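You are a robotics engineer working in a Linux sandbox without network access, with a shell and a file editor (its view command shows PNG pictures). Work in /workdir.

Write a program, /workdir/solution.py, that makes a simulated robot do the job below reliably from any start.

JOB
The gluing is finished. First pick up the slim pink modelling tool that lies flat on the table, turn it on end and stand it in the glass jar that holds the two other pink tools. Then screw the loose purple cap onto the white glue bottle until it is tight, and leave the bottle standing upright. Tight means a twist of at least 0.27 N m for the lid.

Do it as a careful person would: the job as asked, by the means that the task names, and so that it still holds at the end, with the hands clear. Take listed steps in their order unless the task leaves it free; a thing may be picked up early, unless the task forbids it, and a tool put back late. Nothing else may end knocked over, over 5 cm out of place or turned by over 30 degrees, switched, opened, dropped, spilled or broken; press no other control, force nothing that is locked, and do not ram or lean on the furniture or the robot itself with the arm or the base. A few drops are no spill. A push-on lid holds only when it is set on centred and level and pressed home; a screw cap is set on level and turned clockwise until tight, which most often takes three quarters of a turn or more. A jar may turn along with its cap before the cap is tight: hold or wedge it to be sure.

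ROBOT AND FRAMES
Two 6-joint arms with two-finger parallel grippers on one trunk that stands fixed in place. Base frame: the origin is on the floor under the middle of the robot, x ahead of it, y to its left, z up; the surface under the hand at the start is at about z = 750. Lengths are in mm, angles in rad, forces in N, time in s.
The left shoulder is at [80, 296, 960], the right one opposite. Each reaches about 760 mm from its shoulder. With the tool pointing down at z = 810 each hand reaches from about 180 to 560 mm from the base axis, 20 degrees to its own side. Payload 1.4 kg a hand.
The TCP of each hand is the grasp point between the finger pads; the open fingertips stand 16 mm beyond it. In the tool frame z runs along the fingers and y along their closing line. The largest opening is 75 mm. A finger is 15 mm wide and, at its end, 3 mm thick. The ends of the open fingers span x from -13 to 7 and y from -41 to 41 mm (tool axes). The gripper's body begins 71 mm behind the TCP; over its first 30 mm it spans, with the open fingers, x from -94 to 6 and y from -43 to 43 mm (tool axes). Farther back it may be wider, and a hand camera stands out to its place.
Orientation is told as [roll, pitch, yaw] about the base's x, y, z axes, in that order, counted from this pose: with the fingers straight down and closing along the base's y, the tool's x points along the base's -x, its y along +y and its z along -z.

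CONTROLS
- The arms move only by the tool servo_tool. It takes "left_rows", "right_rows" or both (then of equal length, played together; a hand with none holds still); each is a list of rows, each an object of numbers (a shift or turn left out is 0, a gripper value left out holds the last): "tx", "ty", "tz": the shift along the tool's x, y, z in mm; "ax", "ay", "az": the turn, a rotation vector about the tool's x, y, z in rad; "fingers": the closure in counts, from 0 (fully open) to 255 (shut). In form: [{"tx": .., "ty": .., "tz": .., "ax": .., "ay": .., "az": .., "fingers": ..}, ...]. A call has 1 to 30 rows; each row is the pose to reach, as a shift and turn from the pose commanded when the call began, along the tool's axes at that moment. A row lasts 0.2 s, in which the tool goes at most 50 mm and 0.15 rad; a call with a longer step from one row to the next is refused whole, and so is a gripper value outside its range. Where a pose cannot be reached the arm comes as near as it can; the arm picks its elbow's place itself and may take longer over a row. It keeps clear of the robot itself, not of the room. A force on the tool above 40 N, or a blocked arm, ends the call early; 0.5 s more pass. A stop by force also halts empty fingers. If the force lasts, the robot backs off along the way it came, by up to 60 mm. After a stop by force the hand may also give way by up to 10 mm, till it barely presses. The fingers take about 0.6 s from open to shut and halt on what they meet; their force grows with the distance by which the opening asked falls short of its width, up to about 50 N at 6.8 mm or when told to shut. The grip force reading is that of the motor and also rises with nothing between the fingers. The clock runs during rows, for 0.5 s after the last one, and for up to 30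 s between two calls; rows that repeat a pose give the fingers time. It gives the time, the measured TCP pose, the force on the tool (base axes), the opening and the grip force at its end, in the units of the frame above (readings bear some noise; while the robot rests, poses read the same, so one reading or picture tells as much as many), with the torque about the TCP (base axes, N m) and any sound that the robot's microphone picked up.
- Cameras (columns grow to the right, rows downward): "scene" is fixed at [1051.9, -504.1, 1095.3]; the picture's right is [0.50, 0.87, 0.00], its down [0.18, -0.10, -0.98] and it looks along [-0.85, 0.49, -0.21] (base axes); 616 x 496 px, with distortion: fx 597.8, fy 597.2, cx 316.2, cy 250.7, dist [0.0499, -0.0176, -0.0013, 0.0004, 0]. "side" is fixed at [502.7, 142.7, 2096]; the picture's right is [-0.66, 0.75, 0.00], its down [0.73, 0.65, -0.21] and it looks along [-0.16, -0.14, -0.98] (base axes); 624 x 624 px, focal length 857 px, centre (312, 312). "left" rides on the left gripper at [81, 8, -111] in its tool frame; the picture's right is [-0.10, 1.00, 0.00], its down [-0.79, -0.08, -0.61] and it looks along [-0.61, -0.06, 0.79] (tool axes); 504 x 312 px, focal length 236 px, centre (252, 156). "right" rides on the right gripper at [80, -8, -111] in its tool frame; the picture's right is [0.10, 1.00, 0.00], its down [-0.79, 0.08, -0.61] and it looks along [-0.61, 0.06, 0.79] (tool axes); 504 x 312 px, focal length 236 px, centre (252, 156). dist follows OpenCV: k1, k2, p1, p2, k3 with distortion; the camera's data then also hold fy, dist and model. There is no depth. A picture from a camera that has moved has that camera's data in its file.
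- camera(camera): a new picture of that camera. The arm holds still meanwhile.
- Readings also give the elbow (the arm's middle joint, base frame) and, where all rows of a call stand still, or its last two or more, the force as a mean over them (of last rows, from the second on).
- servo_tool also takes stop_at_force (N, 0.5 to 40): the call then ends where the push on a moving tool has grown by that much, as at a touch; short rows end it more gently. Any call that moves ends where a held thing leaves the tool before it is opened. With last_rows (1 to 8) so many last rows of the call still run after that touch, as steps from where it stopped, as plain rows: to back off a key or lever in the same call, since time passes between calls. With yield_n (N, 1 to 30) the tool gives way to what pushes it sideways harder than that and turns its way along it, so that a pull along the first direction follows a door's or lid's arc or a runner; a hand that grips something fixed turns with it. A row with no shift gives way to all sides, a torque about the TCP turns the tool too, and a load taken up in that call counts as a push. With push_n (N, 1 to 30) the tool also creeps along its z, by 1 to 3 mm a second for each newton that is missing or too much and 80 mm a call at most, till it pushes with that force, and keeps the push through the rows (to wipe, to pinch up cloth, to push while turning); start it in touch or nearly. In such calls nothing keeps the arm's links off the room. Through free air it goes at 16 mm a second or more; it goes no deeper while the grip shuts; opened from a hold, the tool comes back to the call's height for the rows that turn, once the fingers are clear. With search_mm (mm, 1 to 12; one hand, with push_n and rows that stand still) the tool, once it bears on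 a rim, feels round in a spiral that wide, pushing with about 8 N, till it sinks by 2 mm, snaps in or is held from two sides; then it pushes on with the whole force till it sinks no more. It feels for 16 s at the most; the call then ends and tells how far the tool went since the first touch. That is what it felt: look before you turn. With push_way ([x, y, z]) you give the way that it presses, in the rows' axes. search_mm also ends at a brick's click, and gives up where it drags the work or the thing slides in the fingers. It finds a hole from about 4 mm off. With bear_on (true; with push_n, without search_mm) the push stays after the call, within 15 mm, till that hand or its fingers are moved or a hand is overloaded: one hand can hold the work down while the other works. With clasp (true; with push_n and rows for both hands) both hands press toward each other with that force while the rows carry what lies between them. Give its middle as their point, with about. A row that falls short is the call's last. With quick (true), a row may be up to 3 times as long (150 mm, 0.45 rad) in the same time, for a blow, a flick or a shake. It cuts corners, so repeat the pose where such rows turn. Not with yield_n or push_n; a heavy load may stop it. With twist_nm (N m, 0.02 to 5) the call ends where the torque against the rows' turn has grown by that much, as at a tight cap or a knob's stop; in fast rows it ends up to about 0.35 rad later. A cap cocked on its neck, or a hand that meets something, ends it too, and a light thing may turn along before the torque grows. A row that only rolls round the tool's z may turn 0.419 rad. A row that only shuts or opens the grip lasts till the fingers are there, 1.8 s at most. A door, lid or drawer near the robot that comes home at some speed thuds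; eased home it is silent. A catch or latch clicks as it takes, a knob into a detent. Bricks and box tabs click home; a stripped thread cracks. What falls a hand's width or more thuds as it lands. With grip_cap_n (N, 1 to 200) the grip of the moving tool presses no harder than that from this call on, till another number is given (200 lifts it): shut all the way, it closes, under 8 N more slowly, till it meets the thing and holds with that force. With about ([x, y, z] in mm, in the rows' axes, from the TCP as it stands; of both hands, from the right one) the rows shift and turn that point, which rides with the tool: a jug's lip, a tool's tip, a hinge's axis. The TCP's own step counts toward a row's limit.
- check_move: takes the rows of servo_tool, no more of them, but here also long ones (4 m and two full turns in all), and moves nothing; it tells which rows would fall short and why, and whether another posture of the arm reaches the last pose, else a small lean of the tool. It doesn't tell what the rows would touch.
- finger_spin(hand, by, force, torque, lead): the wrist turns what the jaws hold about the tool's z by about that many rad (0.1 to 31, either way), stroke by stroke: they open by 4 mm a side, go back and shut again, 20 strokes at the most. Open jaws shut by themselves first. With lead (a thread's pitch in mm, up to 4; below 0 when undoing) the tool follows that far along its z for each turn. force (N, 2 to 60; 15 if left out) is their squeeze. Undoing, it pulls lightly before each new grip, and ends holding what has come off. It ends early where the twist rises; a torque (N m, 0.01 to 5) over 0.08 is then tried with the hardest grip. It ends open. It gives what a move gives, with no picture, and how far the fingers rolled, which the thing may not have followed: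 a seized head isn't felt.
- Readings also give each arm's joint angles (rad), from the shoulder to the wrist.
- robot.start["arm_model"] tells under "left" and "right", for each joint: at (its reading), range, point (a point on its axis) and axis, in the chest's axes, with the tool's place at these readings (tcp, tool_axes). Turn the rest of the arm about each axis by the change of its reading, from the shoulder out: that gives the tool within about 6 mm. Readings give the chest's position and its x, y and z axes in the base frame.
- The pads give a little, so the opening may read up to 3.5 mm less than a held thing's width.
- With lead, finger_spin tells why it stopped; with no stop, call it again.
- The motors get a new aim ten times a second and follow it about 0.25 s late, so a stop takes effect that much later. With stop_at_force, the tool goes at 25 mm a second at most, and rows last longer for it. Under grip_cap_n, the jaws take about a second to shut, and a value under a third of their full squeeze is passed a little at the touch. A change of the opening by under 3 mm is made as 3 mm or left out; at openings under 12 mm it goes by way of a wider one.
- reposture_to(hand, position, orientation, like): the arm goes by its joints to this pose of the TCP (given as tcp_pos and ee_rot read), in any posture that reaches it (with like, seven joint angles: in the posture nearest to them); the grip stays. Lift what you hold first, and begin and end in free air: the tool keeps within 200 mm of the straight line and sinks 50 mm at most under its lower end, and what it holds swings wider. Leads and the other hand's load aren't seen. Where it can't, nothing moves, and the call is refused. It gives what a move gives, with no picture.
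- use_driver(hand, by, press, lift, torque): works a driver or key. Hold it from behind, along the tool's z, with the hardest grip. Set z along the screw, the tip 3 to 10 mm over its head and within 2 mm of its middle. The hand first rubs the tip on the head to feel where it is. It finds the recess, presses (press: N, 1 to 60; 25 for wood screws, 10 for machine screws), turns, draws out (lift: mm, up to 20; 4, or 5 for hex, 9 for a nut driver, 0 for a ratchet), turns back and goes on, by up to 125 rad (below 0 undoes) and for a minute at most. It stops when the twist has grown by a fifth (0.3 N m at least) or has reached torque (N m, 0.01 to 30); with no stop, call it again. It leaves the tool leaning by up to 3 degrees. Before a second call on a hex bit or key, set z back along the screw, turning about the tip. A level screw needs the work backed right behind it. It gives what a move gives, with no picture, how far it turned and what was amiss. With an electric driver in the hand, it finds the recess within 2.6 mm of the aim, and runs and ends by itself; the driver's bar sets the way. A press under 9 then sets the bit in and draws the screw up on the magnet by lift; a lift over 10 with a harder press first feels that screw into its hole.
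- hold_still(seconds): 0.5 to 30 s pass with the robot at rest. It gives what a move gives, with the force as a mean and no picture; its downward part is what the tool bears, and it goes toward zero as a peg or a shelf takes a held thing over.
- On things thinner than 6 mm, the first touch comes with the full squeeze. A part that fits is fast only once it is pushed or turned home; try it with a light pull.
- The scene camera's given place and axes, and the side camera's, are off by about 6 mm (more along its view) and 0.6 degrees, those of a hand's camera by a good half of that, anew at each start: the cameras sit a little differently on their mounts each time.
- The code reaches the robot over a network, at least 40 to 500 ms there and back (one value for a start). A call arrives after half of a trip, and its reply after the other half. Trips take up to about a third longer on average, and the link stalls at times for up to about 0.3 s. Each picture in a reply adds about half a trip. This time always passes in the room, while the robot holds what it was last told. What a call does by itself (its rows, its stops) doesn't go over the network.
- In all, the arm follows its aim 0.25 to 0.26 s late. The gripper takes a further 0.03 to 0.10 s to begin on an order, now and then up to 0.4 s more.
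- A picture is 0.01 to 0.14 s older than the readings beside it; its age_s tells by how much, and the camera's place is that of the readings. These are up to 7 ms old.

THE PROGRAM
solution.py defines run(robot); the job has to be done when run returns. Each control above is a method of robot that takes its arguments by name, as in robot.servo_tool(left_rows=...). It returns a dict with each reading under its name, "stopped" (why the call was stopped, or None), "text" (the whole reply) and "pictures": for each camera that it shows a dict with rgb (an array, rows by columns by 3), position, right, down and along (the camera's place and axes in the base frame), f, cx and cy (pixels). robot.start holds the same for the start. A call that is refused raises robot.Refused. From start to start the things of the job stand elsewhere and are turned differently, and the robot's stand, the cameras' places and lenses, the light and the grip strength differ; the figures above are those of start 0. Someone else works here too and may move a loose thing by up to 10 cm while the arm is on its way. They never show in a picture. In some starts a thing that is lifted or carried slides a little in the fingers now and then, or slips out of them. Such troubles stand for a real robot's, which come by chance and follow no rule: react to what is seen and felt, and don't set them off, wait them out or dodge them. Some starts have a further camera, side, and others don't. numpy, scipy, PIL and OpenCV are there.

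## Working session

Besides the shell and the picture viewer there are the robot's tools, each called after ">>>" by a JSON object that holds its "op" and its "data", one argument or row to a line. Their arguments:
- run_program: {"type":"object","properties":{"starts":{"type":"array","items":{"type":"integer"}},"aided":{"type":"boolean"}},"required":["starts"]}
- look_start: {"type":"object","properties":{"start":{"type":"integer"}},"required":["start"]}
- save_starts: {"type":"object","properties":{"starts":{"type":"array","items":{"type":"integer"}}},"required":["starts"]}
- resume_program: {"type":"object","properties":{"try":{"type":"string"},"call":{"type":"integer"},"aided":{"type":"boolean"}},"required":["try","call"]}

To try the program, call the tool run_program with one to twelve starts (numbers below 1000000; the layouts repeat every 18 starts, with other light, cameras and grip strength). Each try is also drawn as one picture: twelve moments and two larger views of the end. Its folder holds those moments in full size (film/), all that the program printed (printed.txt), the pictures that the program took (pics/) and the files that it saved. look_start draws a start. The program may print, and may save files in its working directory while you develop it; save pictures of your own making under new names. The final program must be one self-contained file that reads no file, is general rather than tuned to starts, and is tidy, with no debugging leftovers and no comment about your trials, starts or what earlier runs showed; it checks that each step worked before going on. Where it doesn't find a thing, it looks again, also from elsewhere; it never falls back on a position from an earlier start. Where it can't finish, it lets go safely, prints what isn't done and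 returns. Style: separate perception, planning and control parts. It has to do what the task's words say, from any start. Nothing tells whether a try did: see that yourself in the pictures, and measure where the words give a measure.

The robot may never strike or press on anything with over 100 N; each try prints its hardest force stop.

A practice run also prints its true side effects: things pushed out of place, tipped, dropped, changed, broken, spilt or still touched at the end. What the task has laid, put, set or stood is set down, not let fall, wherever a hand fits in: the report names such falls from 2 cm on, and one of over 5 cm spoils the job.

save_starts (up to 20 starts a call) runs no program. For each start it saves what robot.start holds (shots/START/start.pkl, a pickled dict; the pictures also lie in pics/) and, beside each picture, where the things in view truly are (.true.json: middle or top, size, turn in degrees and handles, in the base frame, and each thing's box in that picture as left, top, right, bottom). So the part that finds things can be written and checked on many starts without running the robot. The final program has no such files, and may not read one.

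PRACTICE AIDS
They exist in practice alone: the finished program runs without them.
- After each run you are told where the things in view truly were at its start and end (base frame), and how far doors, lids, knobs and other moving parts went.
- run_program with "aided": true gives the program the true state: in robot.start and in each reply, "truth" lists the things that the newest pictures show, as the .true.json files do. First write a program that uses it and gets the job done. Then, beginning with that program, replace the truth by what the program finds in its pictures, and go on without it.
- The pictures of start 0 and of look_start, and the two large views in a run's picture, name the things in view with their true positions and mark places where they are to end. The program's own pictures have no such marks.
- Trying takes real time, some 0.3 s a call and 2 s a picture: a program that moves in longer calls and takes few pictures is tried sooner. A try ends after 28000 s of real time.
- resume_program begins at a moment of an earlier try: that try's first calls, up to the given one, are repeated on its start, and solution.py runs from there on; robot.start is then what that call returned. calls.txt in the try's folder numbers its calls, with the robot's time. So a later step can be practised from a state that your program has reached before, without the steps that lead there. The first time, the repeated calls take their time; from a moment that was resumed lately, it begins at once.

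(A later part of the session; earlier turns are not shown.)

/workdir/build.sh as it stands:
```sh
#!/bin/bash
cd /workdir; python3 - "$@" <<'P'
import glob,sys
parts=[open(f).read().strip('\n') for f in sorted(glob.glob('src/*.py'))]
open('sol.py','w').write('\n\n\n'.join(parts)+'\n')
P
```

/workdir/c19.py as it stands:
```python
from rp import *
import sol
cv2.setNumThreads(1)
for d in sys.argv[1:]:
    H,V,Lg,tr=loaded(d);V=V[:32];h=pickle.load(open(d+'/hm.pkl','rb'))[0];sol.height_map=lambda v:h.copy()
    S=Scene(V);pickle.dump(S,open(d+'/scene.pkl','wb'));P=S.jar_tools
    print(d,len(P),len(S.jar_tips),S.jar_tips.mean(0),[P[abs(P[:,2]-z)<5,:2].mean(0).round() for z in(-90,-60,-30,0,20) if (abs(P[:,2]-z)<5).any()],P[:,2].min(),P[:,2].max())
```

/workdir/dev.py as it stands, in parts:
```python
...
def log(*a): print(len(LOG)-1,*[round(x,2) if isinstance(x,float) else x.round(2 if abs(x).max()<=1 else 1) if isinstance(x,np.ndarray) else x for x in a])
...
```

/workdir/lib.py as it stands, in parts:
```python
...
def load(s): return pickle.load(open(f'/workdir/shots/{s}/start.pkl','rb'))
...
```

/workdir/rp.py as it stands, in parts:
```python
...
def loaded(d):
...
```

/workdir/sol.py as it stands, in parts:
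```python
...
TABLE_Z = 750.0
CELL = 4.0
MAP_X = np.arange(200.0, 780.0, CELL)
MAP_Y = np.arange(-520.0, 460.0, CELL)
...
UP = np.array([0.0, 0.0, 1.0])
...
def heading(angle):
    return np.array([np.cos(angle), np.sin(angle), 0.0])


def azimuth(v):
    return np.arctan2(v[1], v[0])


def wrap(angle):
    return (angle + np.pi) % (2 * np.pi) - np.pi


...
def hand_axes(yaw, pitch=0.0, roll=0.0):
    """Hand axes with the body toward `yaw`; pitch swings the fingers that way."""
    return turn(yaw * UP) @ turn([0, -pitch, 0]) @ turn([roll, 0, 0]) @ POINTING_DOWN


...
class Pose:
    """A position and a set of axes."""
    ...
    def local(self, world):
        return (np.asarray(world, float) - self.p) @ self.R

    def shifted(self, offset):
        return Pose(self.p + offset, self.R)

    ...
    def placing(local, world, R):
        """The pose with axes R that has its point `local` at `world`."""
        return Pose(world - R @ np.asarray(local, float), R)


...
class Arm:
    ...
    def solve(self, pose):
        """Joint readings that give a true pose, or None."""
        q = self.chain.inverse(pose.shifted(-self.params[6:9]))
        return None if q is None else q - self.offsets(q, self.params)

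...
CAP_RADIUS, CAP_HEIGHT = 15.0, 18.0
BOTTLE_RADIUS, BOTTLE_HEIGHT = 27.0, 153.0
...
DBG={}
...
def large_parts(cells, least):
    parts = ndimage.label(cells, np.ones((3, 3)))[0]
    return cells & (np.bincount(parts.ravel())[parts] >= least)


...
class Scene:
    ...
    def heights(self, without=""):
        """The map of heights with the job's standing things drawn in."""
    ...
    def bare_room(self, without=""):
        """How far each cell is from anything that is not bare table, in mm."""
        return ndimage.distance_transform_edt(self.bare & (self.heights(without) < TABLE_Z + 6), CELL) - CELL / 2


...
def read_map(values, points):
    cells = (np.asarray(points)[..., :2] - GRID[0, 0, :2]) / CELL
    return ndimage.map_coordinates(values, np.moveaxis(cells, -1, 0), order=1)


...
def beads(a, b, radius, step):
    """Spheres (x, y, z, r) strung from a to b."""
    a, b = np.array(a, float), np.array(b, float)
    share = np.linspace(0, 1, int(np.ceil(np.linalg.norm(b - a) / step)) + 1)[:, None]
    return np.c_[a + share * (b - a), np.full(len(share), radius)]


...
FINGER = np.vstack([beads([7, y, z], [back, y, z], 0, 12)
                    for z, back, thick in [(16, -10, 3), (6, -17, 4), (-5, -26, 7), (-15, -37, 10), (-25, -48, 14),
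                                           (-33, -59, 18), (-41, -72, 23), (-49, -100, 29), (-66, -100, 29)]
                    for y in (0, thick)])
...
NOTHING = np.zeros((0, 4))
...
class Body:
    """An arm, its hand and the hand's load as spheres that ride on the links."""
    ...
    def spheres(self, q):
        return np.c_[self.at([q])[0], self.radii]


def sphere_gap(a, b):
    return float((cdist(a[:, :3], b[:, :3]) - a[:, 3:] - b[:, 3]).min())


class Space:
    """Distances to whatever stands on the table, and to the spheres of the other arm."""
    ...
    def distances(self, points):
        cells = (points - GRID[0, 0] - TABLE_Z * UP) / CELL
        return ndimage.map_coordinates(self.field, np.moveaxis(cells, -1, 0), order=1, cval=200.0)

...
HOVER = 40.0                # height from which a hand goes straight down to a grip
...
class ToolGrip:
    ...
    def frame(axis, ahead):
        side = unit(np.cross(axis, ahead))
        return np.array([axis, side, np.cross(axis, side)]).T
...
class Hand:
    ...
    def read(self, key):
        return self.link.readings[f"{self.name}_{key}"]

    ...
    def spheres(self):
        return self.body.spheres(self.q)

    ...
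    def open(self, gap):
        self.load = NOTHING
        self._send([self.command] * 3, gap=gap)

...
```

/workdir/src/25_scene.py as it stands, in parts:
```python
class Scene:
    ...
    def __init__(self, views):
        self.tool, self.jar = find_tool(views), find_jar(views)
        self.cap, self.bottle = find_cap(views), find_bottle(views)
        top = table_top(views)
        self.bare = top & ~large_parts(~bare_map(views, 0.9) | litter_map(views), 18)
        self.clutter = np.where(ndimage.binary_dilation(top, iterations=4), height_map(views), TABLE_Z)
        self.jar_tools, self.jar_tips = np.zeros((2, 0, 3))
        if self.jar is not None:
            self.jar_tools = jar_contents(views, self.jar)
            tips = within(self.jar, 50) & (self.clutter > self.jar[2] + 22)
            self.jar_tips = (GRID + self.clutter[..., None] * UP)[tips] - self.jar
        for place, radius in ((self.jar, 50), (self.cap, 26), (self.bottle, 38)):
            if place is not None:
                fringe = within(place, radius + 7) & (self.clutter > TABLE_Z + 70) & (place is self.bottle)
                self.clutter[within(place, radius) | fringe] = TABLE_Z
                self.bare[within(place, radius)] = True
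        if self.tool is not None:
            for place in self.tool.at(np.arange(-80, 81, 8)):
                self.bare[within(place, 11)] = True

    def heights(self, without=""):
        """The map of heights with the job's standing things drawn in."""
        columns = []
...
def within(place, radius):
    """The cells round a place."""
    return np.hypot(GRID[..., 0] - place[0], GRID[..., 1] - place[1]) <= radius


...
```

```bash
cd /workdir && cat > src/37_capplans.py <<'E'
# ---------------------------------------------------------------------------
# Planning: the cap and the bottle
# ---------------------------------------------------------------------------

CAP_GAP, BOTTLE_GAP = 44.0, 70.0        # openings of the fingers round the cap and round the bottle
PINCH = np.array([-1.0, 0.0, 9.0])      # the point between the fingers that lies on the cap's axis
CAP_SUNK = 13.0                         # how far the cap slips over the neck before it is turned
CAP_HOVER = 30.0                        # height from which the hand goes straight down to the cap on the bottle
YAWS = np.radians(np.arange(-180, 180, 5))


def cap_grip(foot, yaw, pitch):
    """The hand's pose round an upright cap, with the fingertips just short of its underside."""
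    R = hand_axes(yaw, pitch)
    reach = ((FINGER[:, :3] - PINCH) @ -R[2]).max()
    return Pose.placing(PINCH, foot + (reach + 2.5) * UP, R)


def cap_spheres(foot):
    """The cap in the hand's frame."""
    return np.array([[*foot, 0]]) + [0, 0, -CAP_HEIGHT / 2, CAP_RADIUS]


def bottle_spheres(mouth):
    return beads(mouth - 50 * UP, mouth - (BOTTLE_HEIGHT - BOTTLE_RADIUS) * UP, BOTTLE_RADIUS, 20)


def yaw_rooms(body, space, foot, pitch, rises, others=NOTHING):
    """For each yaw of a grip on the cap: the room round the hand at some heights over it, and the wrist's roll."""
    rooms, rolls = np.full(len(YAWS), -999.0), np.zeros(len(YAWS))
    for i, yaw in enumerate(YAWS):
        poses = [cap_grip(foot + rise * UP, yaw, pitch) for rise in rises]
        rooms[i] = space.room(body, poses, touching=True)
        if rooms[i] > -999:
            q = body.arm.solve(poses[0])
            rolls[i] = q[5]
            if len(others) and rooms[i] > -5:
                rooms[i] = min(rooms[i], sphere_gap(body.spheres(q), others))
    return rooms, rolls


def plan_pick(arm, scene):
    """The pitch and yaw with which to take the cap, and the yaw with which to set it on."""
    body, plans = Body(arm, CAP_GAP), []
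    round_cap, round_bottle = Space(scene.heights("cap")), Space(scene.heights("cap bottle"))
    for pitch in np.radians([0, -10, 10, -20, 20, -30]):
        taking = yaw_rooms(body, round_cap, scene.cap, pitch, (0, HOVER, 2.5 * HOVER))[0]
        setting = yaw_rooms(body, round_bottle, scene.bottle - CAP_SUNK * UP, pitch, (0, CAP_SUNK + 22))[0]
        for i in taking.argsort()[-6:]:
            worths = setting.clip(None, 25) - 2 * abs(wrap(YAWS - YAWS[i]))
            worth = min(taking[i], 22, setting.max()) + worths.max() / 5 - 12 * abs(pitch)
            plans.append((worth, (pitch, YAWS[i], YAWS[worths.argmax()])))
    worth, plan = max(plans, key=first)
    DBG['pick'] = worth
    return plan if worth > -4 else None


class Stroke:
    """A clockwise sweep of the hand round the cap."""

    def __init__(self, pitch, yaw, sweep):
        self.pitch, self.yaw, self.sweep = pitch, yaw, sweep

    def pose(self, foot, turned=0.0):
        return cap_grip(foot, self.yaw - turned, self.pitch)


def plan_stroke(body, space, foot, pitches, sweeps, others=NOTHING):
    """Room, worth and the best stroke of one of some pitches and sweeps (both in degrees)."""
    plans = []
    for pitch in np.radians(pitches):
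        rooms, rolls = yaw_rooms(body, space, foot, pitch, (0,), others)
        starts = np.minimum(rooms, yaw_rooms(body, space, foot, pitch, (CAP_HOVER,))[0])
        for i, sweep in product(np.flatnonzero(starts > -20), sweeps):
            passed = (i - np.arange(sweep // 5 + 1)) % len(YAWS)
            if abs(np.diff(rolls[passed])).max() < 0.5:
                room = min(starts[i], rooms[passed].min())
                worth = min(room, 18) + 6 * np.log(sweep / max(sweeps)) - 6 * abs(pitch)
                plans.append((worth, room, Stroke(pitch, YAWS[i], np.radians(sweep))))
    return max(plans, key=first, default=(-999.0, -999.0, None))


class Hold:
    """A way for a nearly level hand to take the bottle round its body."""

    def __init__(self, yaw, tilt, height):
        self.yaw, self.R, self.height = yaw, hand_axes(yaw, np.pi / 2 - tilt), height

    def pose(self, mouth):
        return Pose.placing([-2, 0, 6], mouth + (self.height - BOTTLE_HEIGHT) * UP, self.R)

    def way_in(self, mouth):
        """Poses from well above and behind the bottle to the hold."""
        return [self.pose(mouth).shifted(rise * UP - back * heading(self.yaw))
                for rise, back in ((130, 80), (75, 65), (35, 50), (12, 28), (0, 0))]


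def standing_places(scene):
    """Places for the bottle's mouth, each with the effort of getting it there."""
    bare, places = scene.bare_room("cap bottle"), []
    room = ndimage.distance_transform_edt(scene.heights("cap bottle") < TABLE_Z + 6, CELL) - CELL / 2
    for x, y in product(np.arange(-144, 145, 12), repeat=2):
        place, length = scene.bottle + [x, y, 0], np.hypot(x, y)
        way = read_map(room, np.linspace(scene.bottle, place, 15)) - BOTTLE_RADIUS
        if length == 0 or read_map(bare, place[None])[0] > BOTTLE_RADIUS + 3 and way.min() > min(way[0] - 1, 9):
            places.append((2 * (length > 0) + length / 50, place))
    return places


def plan_tightening(holder, turner, scene):
    """Where to stand the bottle, how one arm holds it there, and the stroke of the other."""
    space, holds, plans = Space(scene.heights("cap bottle")), [], []
    holding_body, turning_body = Body(holder, BOTTLE_GAP), Body(turner, CAP_GAP)
    for effort, place in standing_places(scene):
        radial, rated = azimuth(place - holder.chain.base), []
        for swing, tilt, height in product(np.arange(-30, 51, 10), (10, 20, 30), (75, 88)):
            hold = Hold(radial + np.radians(swing), np.radians(tilt), height)
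            room = space.room(holding_body, [hold.pose(place)])
            if room > 0:
                room = min(room, space.room(holding_body, hold.way_in(place)))
            rated.append((min(room, 18) - effort - tilt / 15 - height / 20, room, place, hold))
        holds += sorted(rated, key=first)[-2:]
    for worth, room, place, hold in sorted(holds, key=first)[-14:]:
        q = holder.solve(hold.pose(place))
        if q is not None:
            others = holding_body.spheres(q)
            turning, turn_room, stroke = plan_stroke(turning_body, space, place - CAP_SUNK * UP, (-20, -30, -40, -50, 20, 35),
                                                     (20, 30, 45, 60), others)
            if stroke is not None:
                way = [stroke.pose(mouth - CAP_SUNK * UP) for mouth in np.linspace(scene.bottle, place, 6)]
                way_room = space.room(turning_body, way + [way[0].shifted(CAP_HOVER * UP)])
                plans.append((worth + turning + min(way_room, 18), min(room, turn_room, way_room), (place, hold, stroke), (room, turn_room, way_room)))
    worth, room, plan, rooms = max(plans, key=first, default=(0, -999.0, None, 0))
    DBG['tight'] = rooms
    return plan if room > -3 else None
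E
sh build.sh; cat > t11.py <<'E'
from rp import *
deg=lambda a:int(round(np.degrees(a)))
for s in(0,1,4,5,10,15,20,27):
    d=f'runs/017_start{s}';H,V,Lg,tr=loaded(d);S=pickle.load(open(d+'/scene.pkl','rb'));t=time.time();L,R=H['left'].arm,H['right'].arm
    p=plan_pick(L,S);print(s,S.bottle.round(),'pick %.1f'%DBG['pick'],p and [deg(x) for x in p],'%.1fs'%(time.time()-t),end=' | ');t=time.time()
    w,r,k=plan_stroke(Body(L,CAP_GAP),Space(S.heights('cap bottle')),S.bottle-CAP_SUNK*UP,(0,-10,10,-20,20),(40,60,90,120,160));print('run %.0f'%r,deg(k.pitch),deg(k.yaw),deg(k.sweep),end=' | ')
    p=plan_tightening(R,L,S)
    if p: pl,h,k=p;print(len(standing_places(S)),(pl-S.bottle)[:2],'hold',deg(h.yaw),deg(np.arcsin(-h.R[2,2])),h.height,'stroke',deg(k.pitch),deg(k.yaw),deg(k.sweep),np.round(DBG['tight']),'%.1fs'%(time.time()-t))
    else: print(None,DBG['tight'])
E
OMP_NUM_THREADS=1 python3 t11.py
```

```text
0 [448. 233. 904.] pick 17.3 [0, -85, -85] 0.7s | run 33 0 35 160 | 42 [ -12. -108.] hold 58 20 88 stroke -20 75 30 [16. 12. 25.] 3.8s
1 [392. 176. 904.] pick 11.3 [-30, -115, 55] 0.6s | run 17 0 80 160 | 73 [  0. -72.] hold 51 20 75 stroke -20 65 30 [17. 13. 19.] 4.8s
4 [415. 180. 903.] pick 17.7 [0, -85, -85] 0.7s | run 31 0 25 160 | 18 [ -12. -108.] hold 57 20 88 stroke -20 80 45 [22. 11. 27.] 3.6s
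5 [494. 167. 902.] pick 15.1 [-10, -100, -135] 0.6s | run 20 0 50 160 | 19 [0. 0.] hold 87 10 88 stroke -20 95 30 [-2. 18. 29.] 3.0s
10 [502. 188. 901.] pick 17.9 [-20, -100, 110] 0.6s | run 19 0 50 160 | 61 [ -60. -108.] hold 95 20 88 stroke 35 -55 60 [18.  3.  9.] 4.1s
15 [469.  89. 902.] pick 14.4 [0, -80, -145] 0.6s | run 29 10 20 160 | 74 [-24. -72.] hold 59 20 88 stroke -20 75 20 [18. 12. 18.] 4.6s
20 [449. 153. 903.] pick 21.1 [-20, -100, 110] 0.6s | run 19 0 60 160 | 72 [ -12. -108.] hold 62 20 88 stroke -20 75 30 [22. 12. 21.] 4.6s
27 [429. 228. 905.] pick 18.7 [-20, -100, 115] 0.7s | run 21 0 30 160 | 57 [  12. -120.] hold 47 20 75 stroke -20 60 20 [15. 13. 19.] 4.1s
```

```bash
cd /workdir && cat > t12.py <<'E'
from rp import *
ims=[]
for s in(0,1,4,5,10,15,20,27):
    d=f'runs/017_start{s}';S=pickle.load(open(d+'/scene.pkl','rb'))
    h=S.heights();I=cv2.applyColorMap(((h-750)/240*255).clip(0,255).astype(np.uint8),cv2.COLORMAP_TURBO);I[(h<756)&S.bare]=(255,255,255);I=cv2.resize(I,None,fx=3,fy=3,interpolation=cv2.INTER_NEAREST)
    px=lambda p:(int((p[1]-MAP_Y[0])*.75+1.5),int((p[0]-MAP_X[0])*.75+1.5))
    for e,p in standing_places(S): cv2.circle(I,px(p),2,(255,0,255),-1)
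    ims.append(I[20:350,300:680])
cv2.imwrite('v/a.png',np.vstack([np.hstack(ims[i:i+4]) for i in(0,4)]))
E
OMP_NUM_THREADS=1 python3 t12.py
```

```text
(no output)
```

View /workdir/v/a.png

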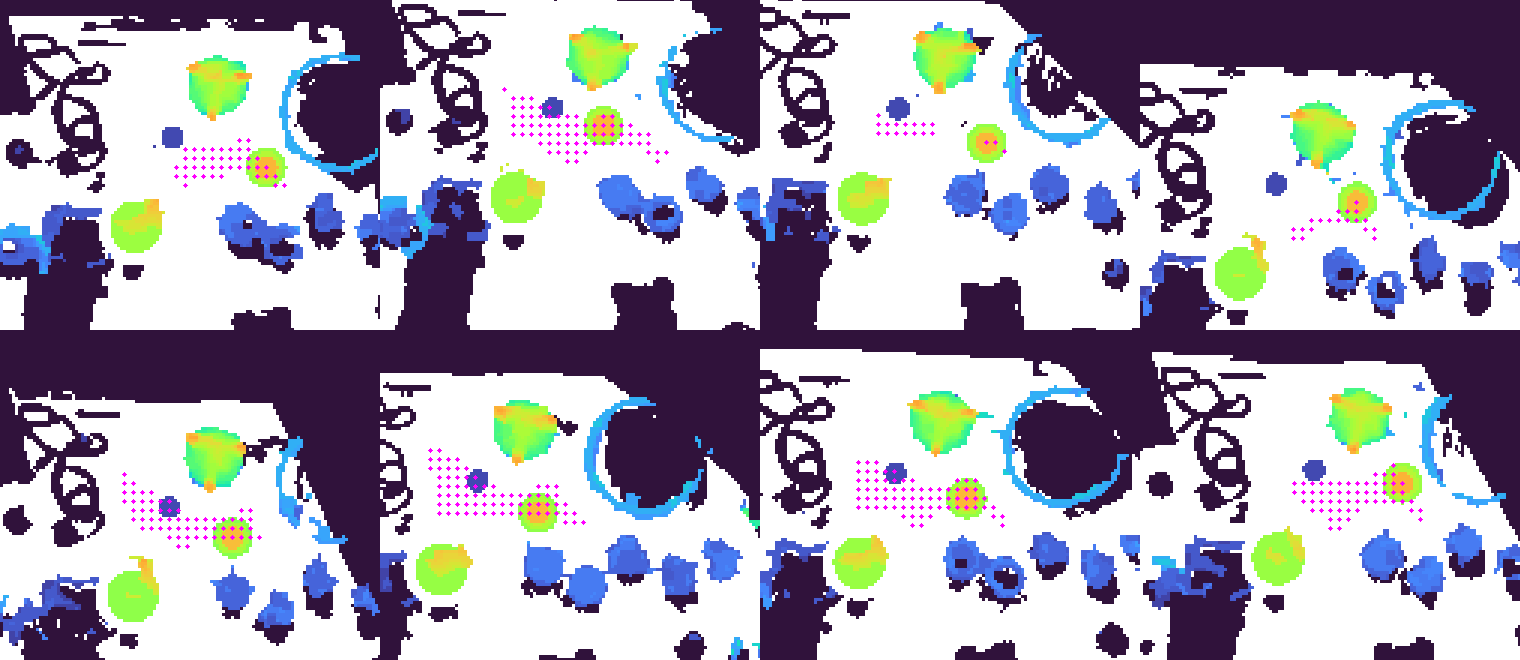

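```bash
cd /workdir && python3 - <<'E'
import re
p='src/25_scene.py';s=open(p).read()
s=s.replace("""                self.bare[within(place, 11)] = True
""","""                self.bare[within(place, 11)] = True
        self.clutter[~large_parts(self.clutter > TABLE_Z + 6, 7)] = TABLE_Z
        self.bare = ~large_parts(~self.bare, 7)
""")
open(p,'w').write(s)
p='src/37_capplans.py';s=open(p).read()
s=s.replace("product(np.arange(-30, 51, 10), (10, 20, 30), (75, 88))","product(np.arange(-30, 41, 10), (10, 20, 30), (64, 76, 88))").replace("way.min() > min(way[0] - 1, 9)","way.min() > min(way[0] - 1, 7)").replace("- tilt / 15 - height / 20","- tilt / 10 - height / 8")
s=s.replace("plans.append((worth + turning + min(way_room, 18), min(room, turn_room, way_room), (place","least = min(room, turn_room, way_room)\n                plans.append((worth + turning + 2 * min(least, 18), least, (place").replace("[-14:]","[-24:]")
open(p,'w').write(s)
E
sh build.sh; OMP_NUM_THREADS=1 python3 c19.py runs/017_start* >/dev/null; cat >> t11.py <<'E'
    if p:
        A=Body(R,BOTTLE_GAP).spheres(R.solve(h.pose(pl)));sp=Space(S.heights('cap bottle'))
        for tn in(0,k.sweep):
            P=k.pose(pl-CAP_SUNK*UP,tn);Bs=Body(L,CAP_GAP).spheres(L.solve(P));D=cdist(A[:,:3],Bs[:,:3])-A[:,3:]-Bs[:,3];i,j=np.unravel_index(D.argmin(),D.shape);g=sp.distances(Bs[:,:3])-Bs[:,3]
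            print('     hands %.0f'%D.min(),h.pose(pl).local(A[i,:3]).round(),P.local(Bs[j,:3]).round(),'map %.0f'%g.min(),P.local(Bs[g.argmin(),:3]).round(),end='')
        print()
E
OMP_NUM_THREADS=1 python3 t11.py | cut -c1-200
```

```text
0 [448. 233. 904.] pick 21.5 [-20, -100, -85] 0.7s | run 33 0 35 160 | 61 [ -24. -120.] hold 69 20 76 stroke -20 75 20 [18. 13. 16.] 6.9s
     hands 13 [-59.  35. -33.] [ 7. 25. 16.] map 16 [-26.  36. -25.]     hands 14 [-100.  -35.  -49.] [  7. -36. -25.] map 27 [-15.  36. -25.]
1 [392. 176. 904.] pick 11.5 [-30, -90, 55] 0.7s | run 17 0 80 160 | 87 [-12. -72.] hold 62 20 76 stroke -30 70 30 [18. 14. 15.] 8.3s
     hands 15 [-59.  35. -33.] [ 7. 25. 16.] map 15 [-26.  40. -33.]     hands 14 [-72. -35. -41.] [  7. -26.   6.] map 28 [-59. -40. -33.]
4 [415. 180. 903.] pick 21.6 [-20, -105, -90] 0.6s | run 31 0 25 160 | 55 [ -24. -108.] hold 58 20 76 stroke -30 75 30 [18. 14. 17.] 7.3s
     hands 14 [-72.  35. -41.] [ 7. 26.  6.] map 17 [-26.  36. -25.]     hands 14 [-72. -35. -41.] [  7. -26.   6.] map 29 [ 7. 29. -5.]
5 [495. 167. 901.] pick 15.1 [-10, -100, -135] 0.7s | run 20 0 50 160 | 45 [  0. -96.] hold 50 20 88 stroke -40 90 20 [12. 10. 10.] 5.4s
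     hands 10 [-100.   35.  -49.] [  7.  36. -25.] map 10 [-37.  36. -25.]     hands 14 [-59.  35. -33.] [-2. 25. 16.] map 25 [-37.  32. -15.]
10 [502. 188. 901.] pick 17.9 [-20, -100, 110] 0.6s | run 19 0 50 160 | 69 [ -36. -120.] hold 62 30 64 stroke -20 85 30 [20.  3.  5.] 7.3s
     hands 4 [-100.   35.  -66.] [  7.  36. -25.] map 7 [-72.  45. -41.]     hands 5 [-100.   35.  -49.] [  7.  32. -15.] map 15 [-37. -40. -33.]
15 [469.  89. 902.] pick 14.7 [0, -80, -145] 0.6s | run 29 10 20 160 | 81 [-24. -96.] hold 67 30 64 stroke -40 80 20 [18.  6. 11.] 7.3s
     hands 8 [-100.   35.  -49.] [ 7. 29. -5.] map 11 [-48.  40. -33.]     hands 6 [-100.  -35.  -49.] [  7. -29.  -5.] map 31 [-26. -32. -15.]
20 [449. 153. 903.] pick 20.9 [-20, -100, 110] 0.6s | run 19 0 60 160 | 82 [ -24. -108.] hold 63 30 64 stroke -20 85 45 [26.  3.  4.] 7.8s
     hands 4 [-100.   35.  -49.] [ -4.  32. -15.] map 4 [-59.  40. -33.]     hands 3 [-100.  -35.  -66.] [  7. -36. -25.] map 23 [-48. -36. -25.]
27 [429. 228. 905.] pick 18.7 [-20, -100, 115] 0.7s | run 21 0 30 160 | 59 [   0. -120.] hold 58 20 76 stroke -30 75 30 [18. 14. 13.] 6.7s
     hands 14 [-72.  35. -41.] [ 7. 26.  6.] map 17 [-37.  36. -25.]     hands 14 [-72. -35. -41.] [  7. -26.   6.] map 34 [ -4.  32. -15.]
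```

```bash
cd /workdir && python3 - <<'E'
p='src/37_capplans.py';s=open(p).read()
a=s.index("def plan_tightening")
s=s[:a]+'''def plan_tightening(holder, turner, scene):
    """Where to stand the bottle, how one arm holds it there, and the stroke of the other."""
    space, holds, plans = Space(scene.heights("cap bottle")), [], []
    holding_body, turning_body = Body(holder, BOTTLE_GAP), Body(turner, CAP_GAP)
    for effort, place in standing_places(scene):
        radial, rated = azimuth(place - holder.chain.base), []
        for swing, (tilt, height) in product(np.arange(-30, 41, 10), ((8, 92), (12, 84), (16, 78), (20, 74), (28, 62))):
            hold = Hold(radial + np.radians(swing), np.radians(tilt), height)
            room = space.room(holding_body, [hold.pose(place)])
            if room > 0:
                room = min(room, space.room(holding_body, hold.way_in(place)))
            rated.append((min(room, 18) - effort - tilt / 5, room, place, hold))
        holds += sorted(rated, key=first)[-3:]
    for worth, room, place, hold in sorted(holds, key=first)[-40:]:
        if room > -3:
            turning, turn_room, stroke = plan_stroke(turning_body, space, place - CAP_SUNK * UP, (-20, -30, -40, -50),
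                                                     (20, 30, 45, 60), holding_body.spheres(holder.solve(hold.pose(place))))
            if stroke is not None:
                way = [stroke.pose(mouth - CAP_SUNK * UP) for mouth in np.linspace(scene.bottle, place, 6)]
                least = min(room, turn_room, space.room(turning_body, way + [way[0].shifted(CAP_HOVER * UP)]))
                plans.append((worth + turning + 2 * min(least, 18), least, (place, hold, stroke), (room, turn_room, least)))
    worth, room, plan, rooms = max(plans, key=first, default=(0, -999.0, None, 0))
    DBG['tight'] = rooms
    return plan if room > -3 else None
'''
s=s.replace("CAP_GAP, BOTTLE_GAP = 44.0, 70.0","CAP_GAP, BOTTLE_GAP = 42.0, 70.0")
open(p,'w').write(s)
E
sh build.sh;OMP_NUM_THREADS=1 python3 t11.py | cut -c1-200 | sed 's/.*| //'
```

```text
61 [ -24. -120.] hold 59 20 74 stroke -20 70 20 [16. 15. 15.] 5.9s
     hands 15 [-72.  35. -41.] [ 7. 25.  6.] map 20 [-26.  35. -25.]     hands 15 [-72. -35. -41.] [  7. -25.   6.] map 29 [ -4.  31. -15.]
87 [-12. -84.] hold 51 20 74 stroke -30 70 30 [16. 15. 15.] 6.5s
     hands 15 [-100.   35.  -49.] [  7.  31. -15.] map 16 [-38.  44. -41.]     hands 15 [-72. -35. -41.] [  7. -24.  16.] map 21 [-59. -39. -33.]
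55 [ -12. -108.] hold 57 20 74 stroke -30 75 30 [16. 15. 15.] 5.7s
     hands 15 [-72.  35. -41.] [ 7. 25.  6.] map 30 [-26.  39. -33.]     hands 15 [-72. -35. -41.] [  7. -24.  16.] map 29 [-26. -28.  -5.]
45 [  0. -96.] hold 60 16 78 stroke -20 85 20 [ 6. 15.  6.] 4.2s
     hands 15 [-100.   35.  -49.] [  7.  35. -25.] map 16 [-26.  35. -25.]     hands 16 [-59.  35. -33.] [ 7. 24. 16.] map 27 [-15.  35. -25.]
69 [ -36. -120.] hold 62 28 62 stroke -20 75 20 [20.  5.  5.] 5.4s
     hands 7 [-100.   35.  -49.] [  7.  31. -15.] map 9 [-72.  44. -41.]     hands 5 [-100.  -35.  -49.] [  7. -31. -15.] map 16 [-37. -39. -33.]
81 [-24. -96.] hold 67 28 62 stroke -40 80 20 [19.  8.  8.] 5.1s
     hands 8 [-100.   35.  -49.] [ 7. 28. -5.] map 12 [-48.  39. -33.]     hands 8 [-100.  -35.  -49.] [  7. -28.  -5.] map 32 [-37. -35. -25.]
82 [ -12. -120.] hold 61 28 62 stroke -20 75 30 [21.  5.  5.] 5.6s
     hands 6 [-100.   35.  -49.] [ -4.  31. -15.] map 23 [-61.  44. -41.]     hands 5 [-100.  -35.  -49.] [ -4. -31. -15.] map 14 [-48. -35. -25.]
59 [   0. -132.] hold 47 20 74 stroke -20 55 20 [16. 15. 15.] 5.7s
     hands 15 [-59.  35. -33.] [ 7. 24. 16.] map 34 [-17. -25.   6.]     hands 15 [-100.  -35.  -49.] [  7. -35. -25.] map 26 [-26. -28.  -5.]
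```

```bash
cd /workdir && python3 - <<'E'
p='src/37_capplans.py';s=open(p).read()
s=s.replace("((8, 92), (12, 84), (16, 78), (20, 74), (28, 62))","((8, 96), (14, 85), (20, 76), (24, 70))").replace("- effort - tilt / 5","- effort - max(tilt - 20, 0) * 1.5").replace("np.arange(-30, 41, 10), ((8","np.arange(-21, 36, 7), ((8")
open(p,'w').write(s)
s=open('t11.py').read();s=s[:s.index("    if p:\n        A=")]+'''    if p:
        b=Body(R,BOTTLE_GAP);sp=Space(S.heights('cap bottle'))
        for P in h.way_in(pl):
            A=b.spheres(R.solve(P));g=np.minimum(sp.distances(A[:,:3]),A[:,2]-750)-A[:,3];print('   %.0f'%g.min(),P.local(A[g.argmin(),:3]).round(),end='')
        print()
'''
open('t11.py','w').write(s)
E
sh build.sh;OMP_NUM_THREADS=1 python3 t11.py | cut -c1-200 | sed 's/.*| //'
```

```text
61 [ -12. -120.] hold 55 20 76 stroke -20 65 20 [18. 14. 14.] 6.0s
   78 [ 7. 38. 16.]   61 [-10. -38.  16.]   39 [ 7. 38. 16.]   30 [  87.   -9. -120.]   18 [  87.   -9. -120.]
87 [-12. -72.] hold 59 20 76 stroke -30 70 30 [18. 15. 15.] 6.5s
   83 [ 7. 38. 16.]   61 [ -1. -38.  16.]   41 [-1. 38. 16.]   30 [-10.  38.  16.]   18 [  86.   -8. -120.]
55 [ -12. -108.] hold 54 20 76 stroke -30 75 30 [18. 15. 15.] 5.5s
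   79 [ 7. 38. 16.]   55 [-10.  38.  16.]   39 [ 7. 38. 16.]   30 [  86.   -8. -120.]   18 [  86.   -8. -120.]
45 [  0. -96.] hold 54 14 85 stroke -20 85 20 [ 8. 16.  8.] 4.1s
   76 [ 7. 38. 16.]   47 [  7. -38.  16.]   31 [-10. -38.  16.]   20 [  87.   -9. -120.]   8 [  87.   -9. -120.]
69 [-24. -84.] hold 58 20 76 stroke -20 80 20 [13.  9.  9.] 5.2s
   78 [  7. -38.  16.]   49 [-10. -38.  16.]   36 [-10. -38.  16.]   24 [-10. -38.  16.]   13 [-59. -53. -33.]
81 [-12. -72.] hold 60 20 76 stroke -30 80 20 [15. 15. 15.] 5.3s
   79 [  7. -38.  16.]   55 [  7. -38.  16.]   39 [-10. -38.  16.]   27 [  88.   -9. -120.]   15 [  88.   -9. -120.]
82 [-12. -84.] hold 65 20 76 stroke -30 80 30 [17. 15. 15.] 6.0s
   84 [ 7. 38. 16.]   55 [-10. -38.  16.]   42 [ 7. 38. 16.]   29 [  87.   -7. -120.]   17 [  87.   -7. -120.]
59 [   0. -132.] hold 61 20 76 stroke -30 75 30 [18. 15. 14.] 5.7s
   98 [ 7. 38. 16.]   67 [-10. -38.  16.]   51 [-10. -38.  16.]   30 [  87.   -9. -120.]   18 [  87.   -9. -120.]
```

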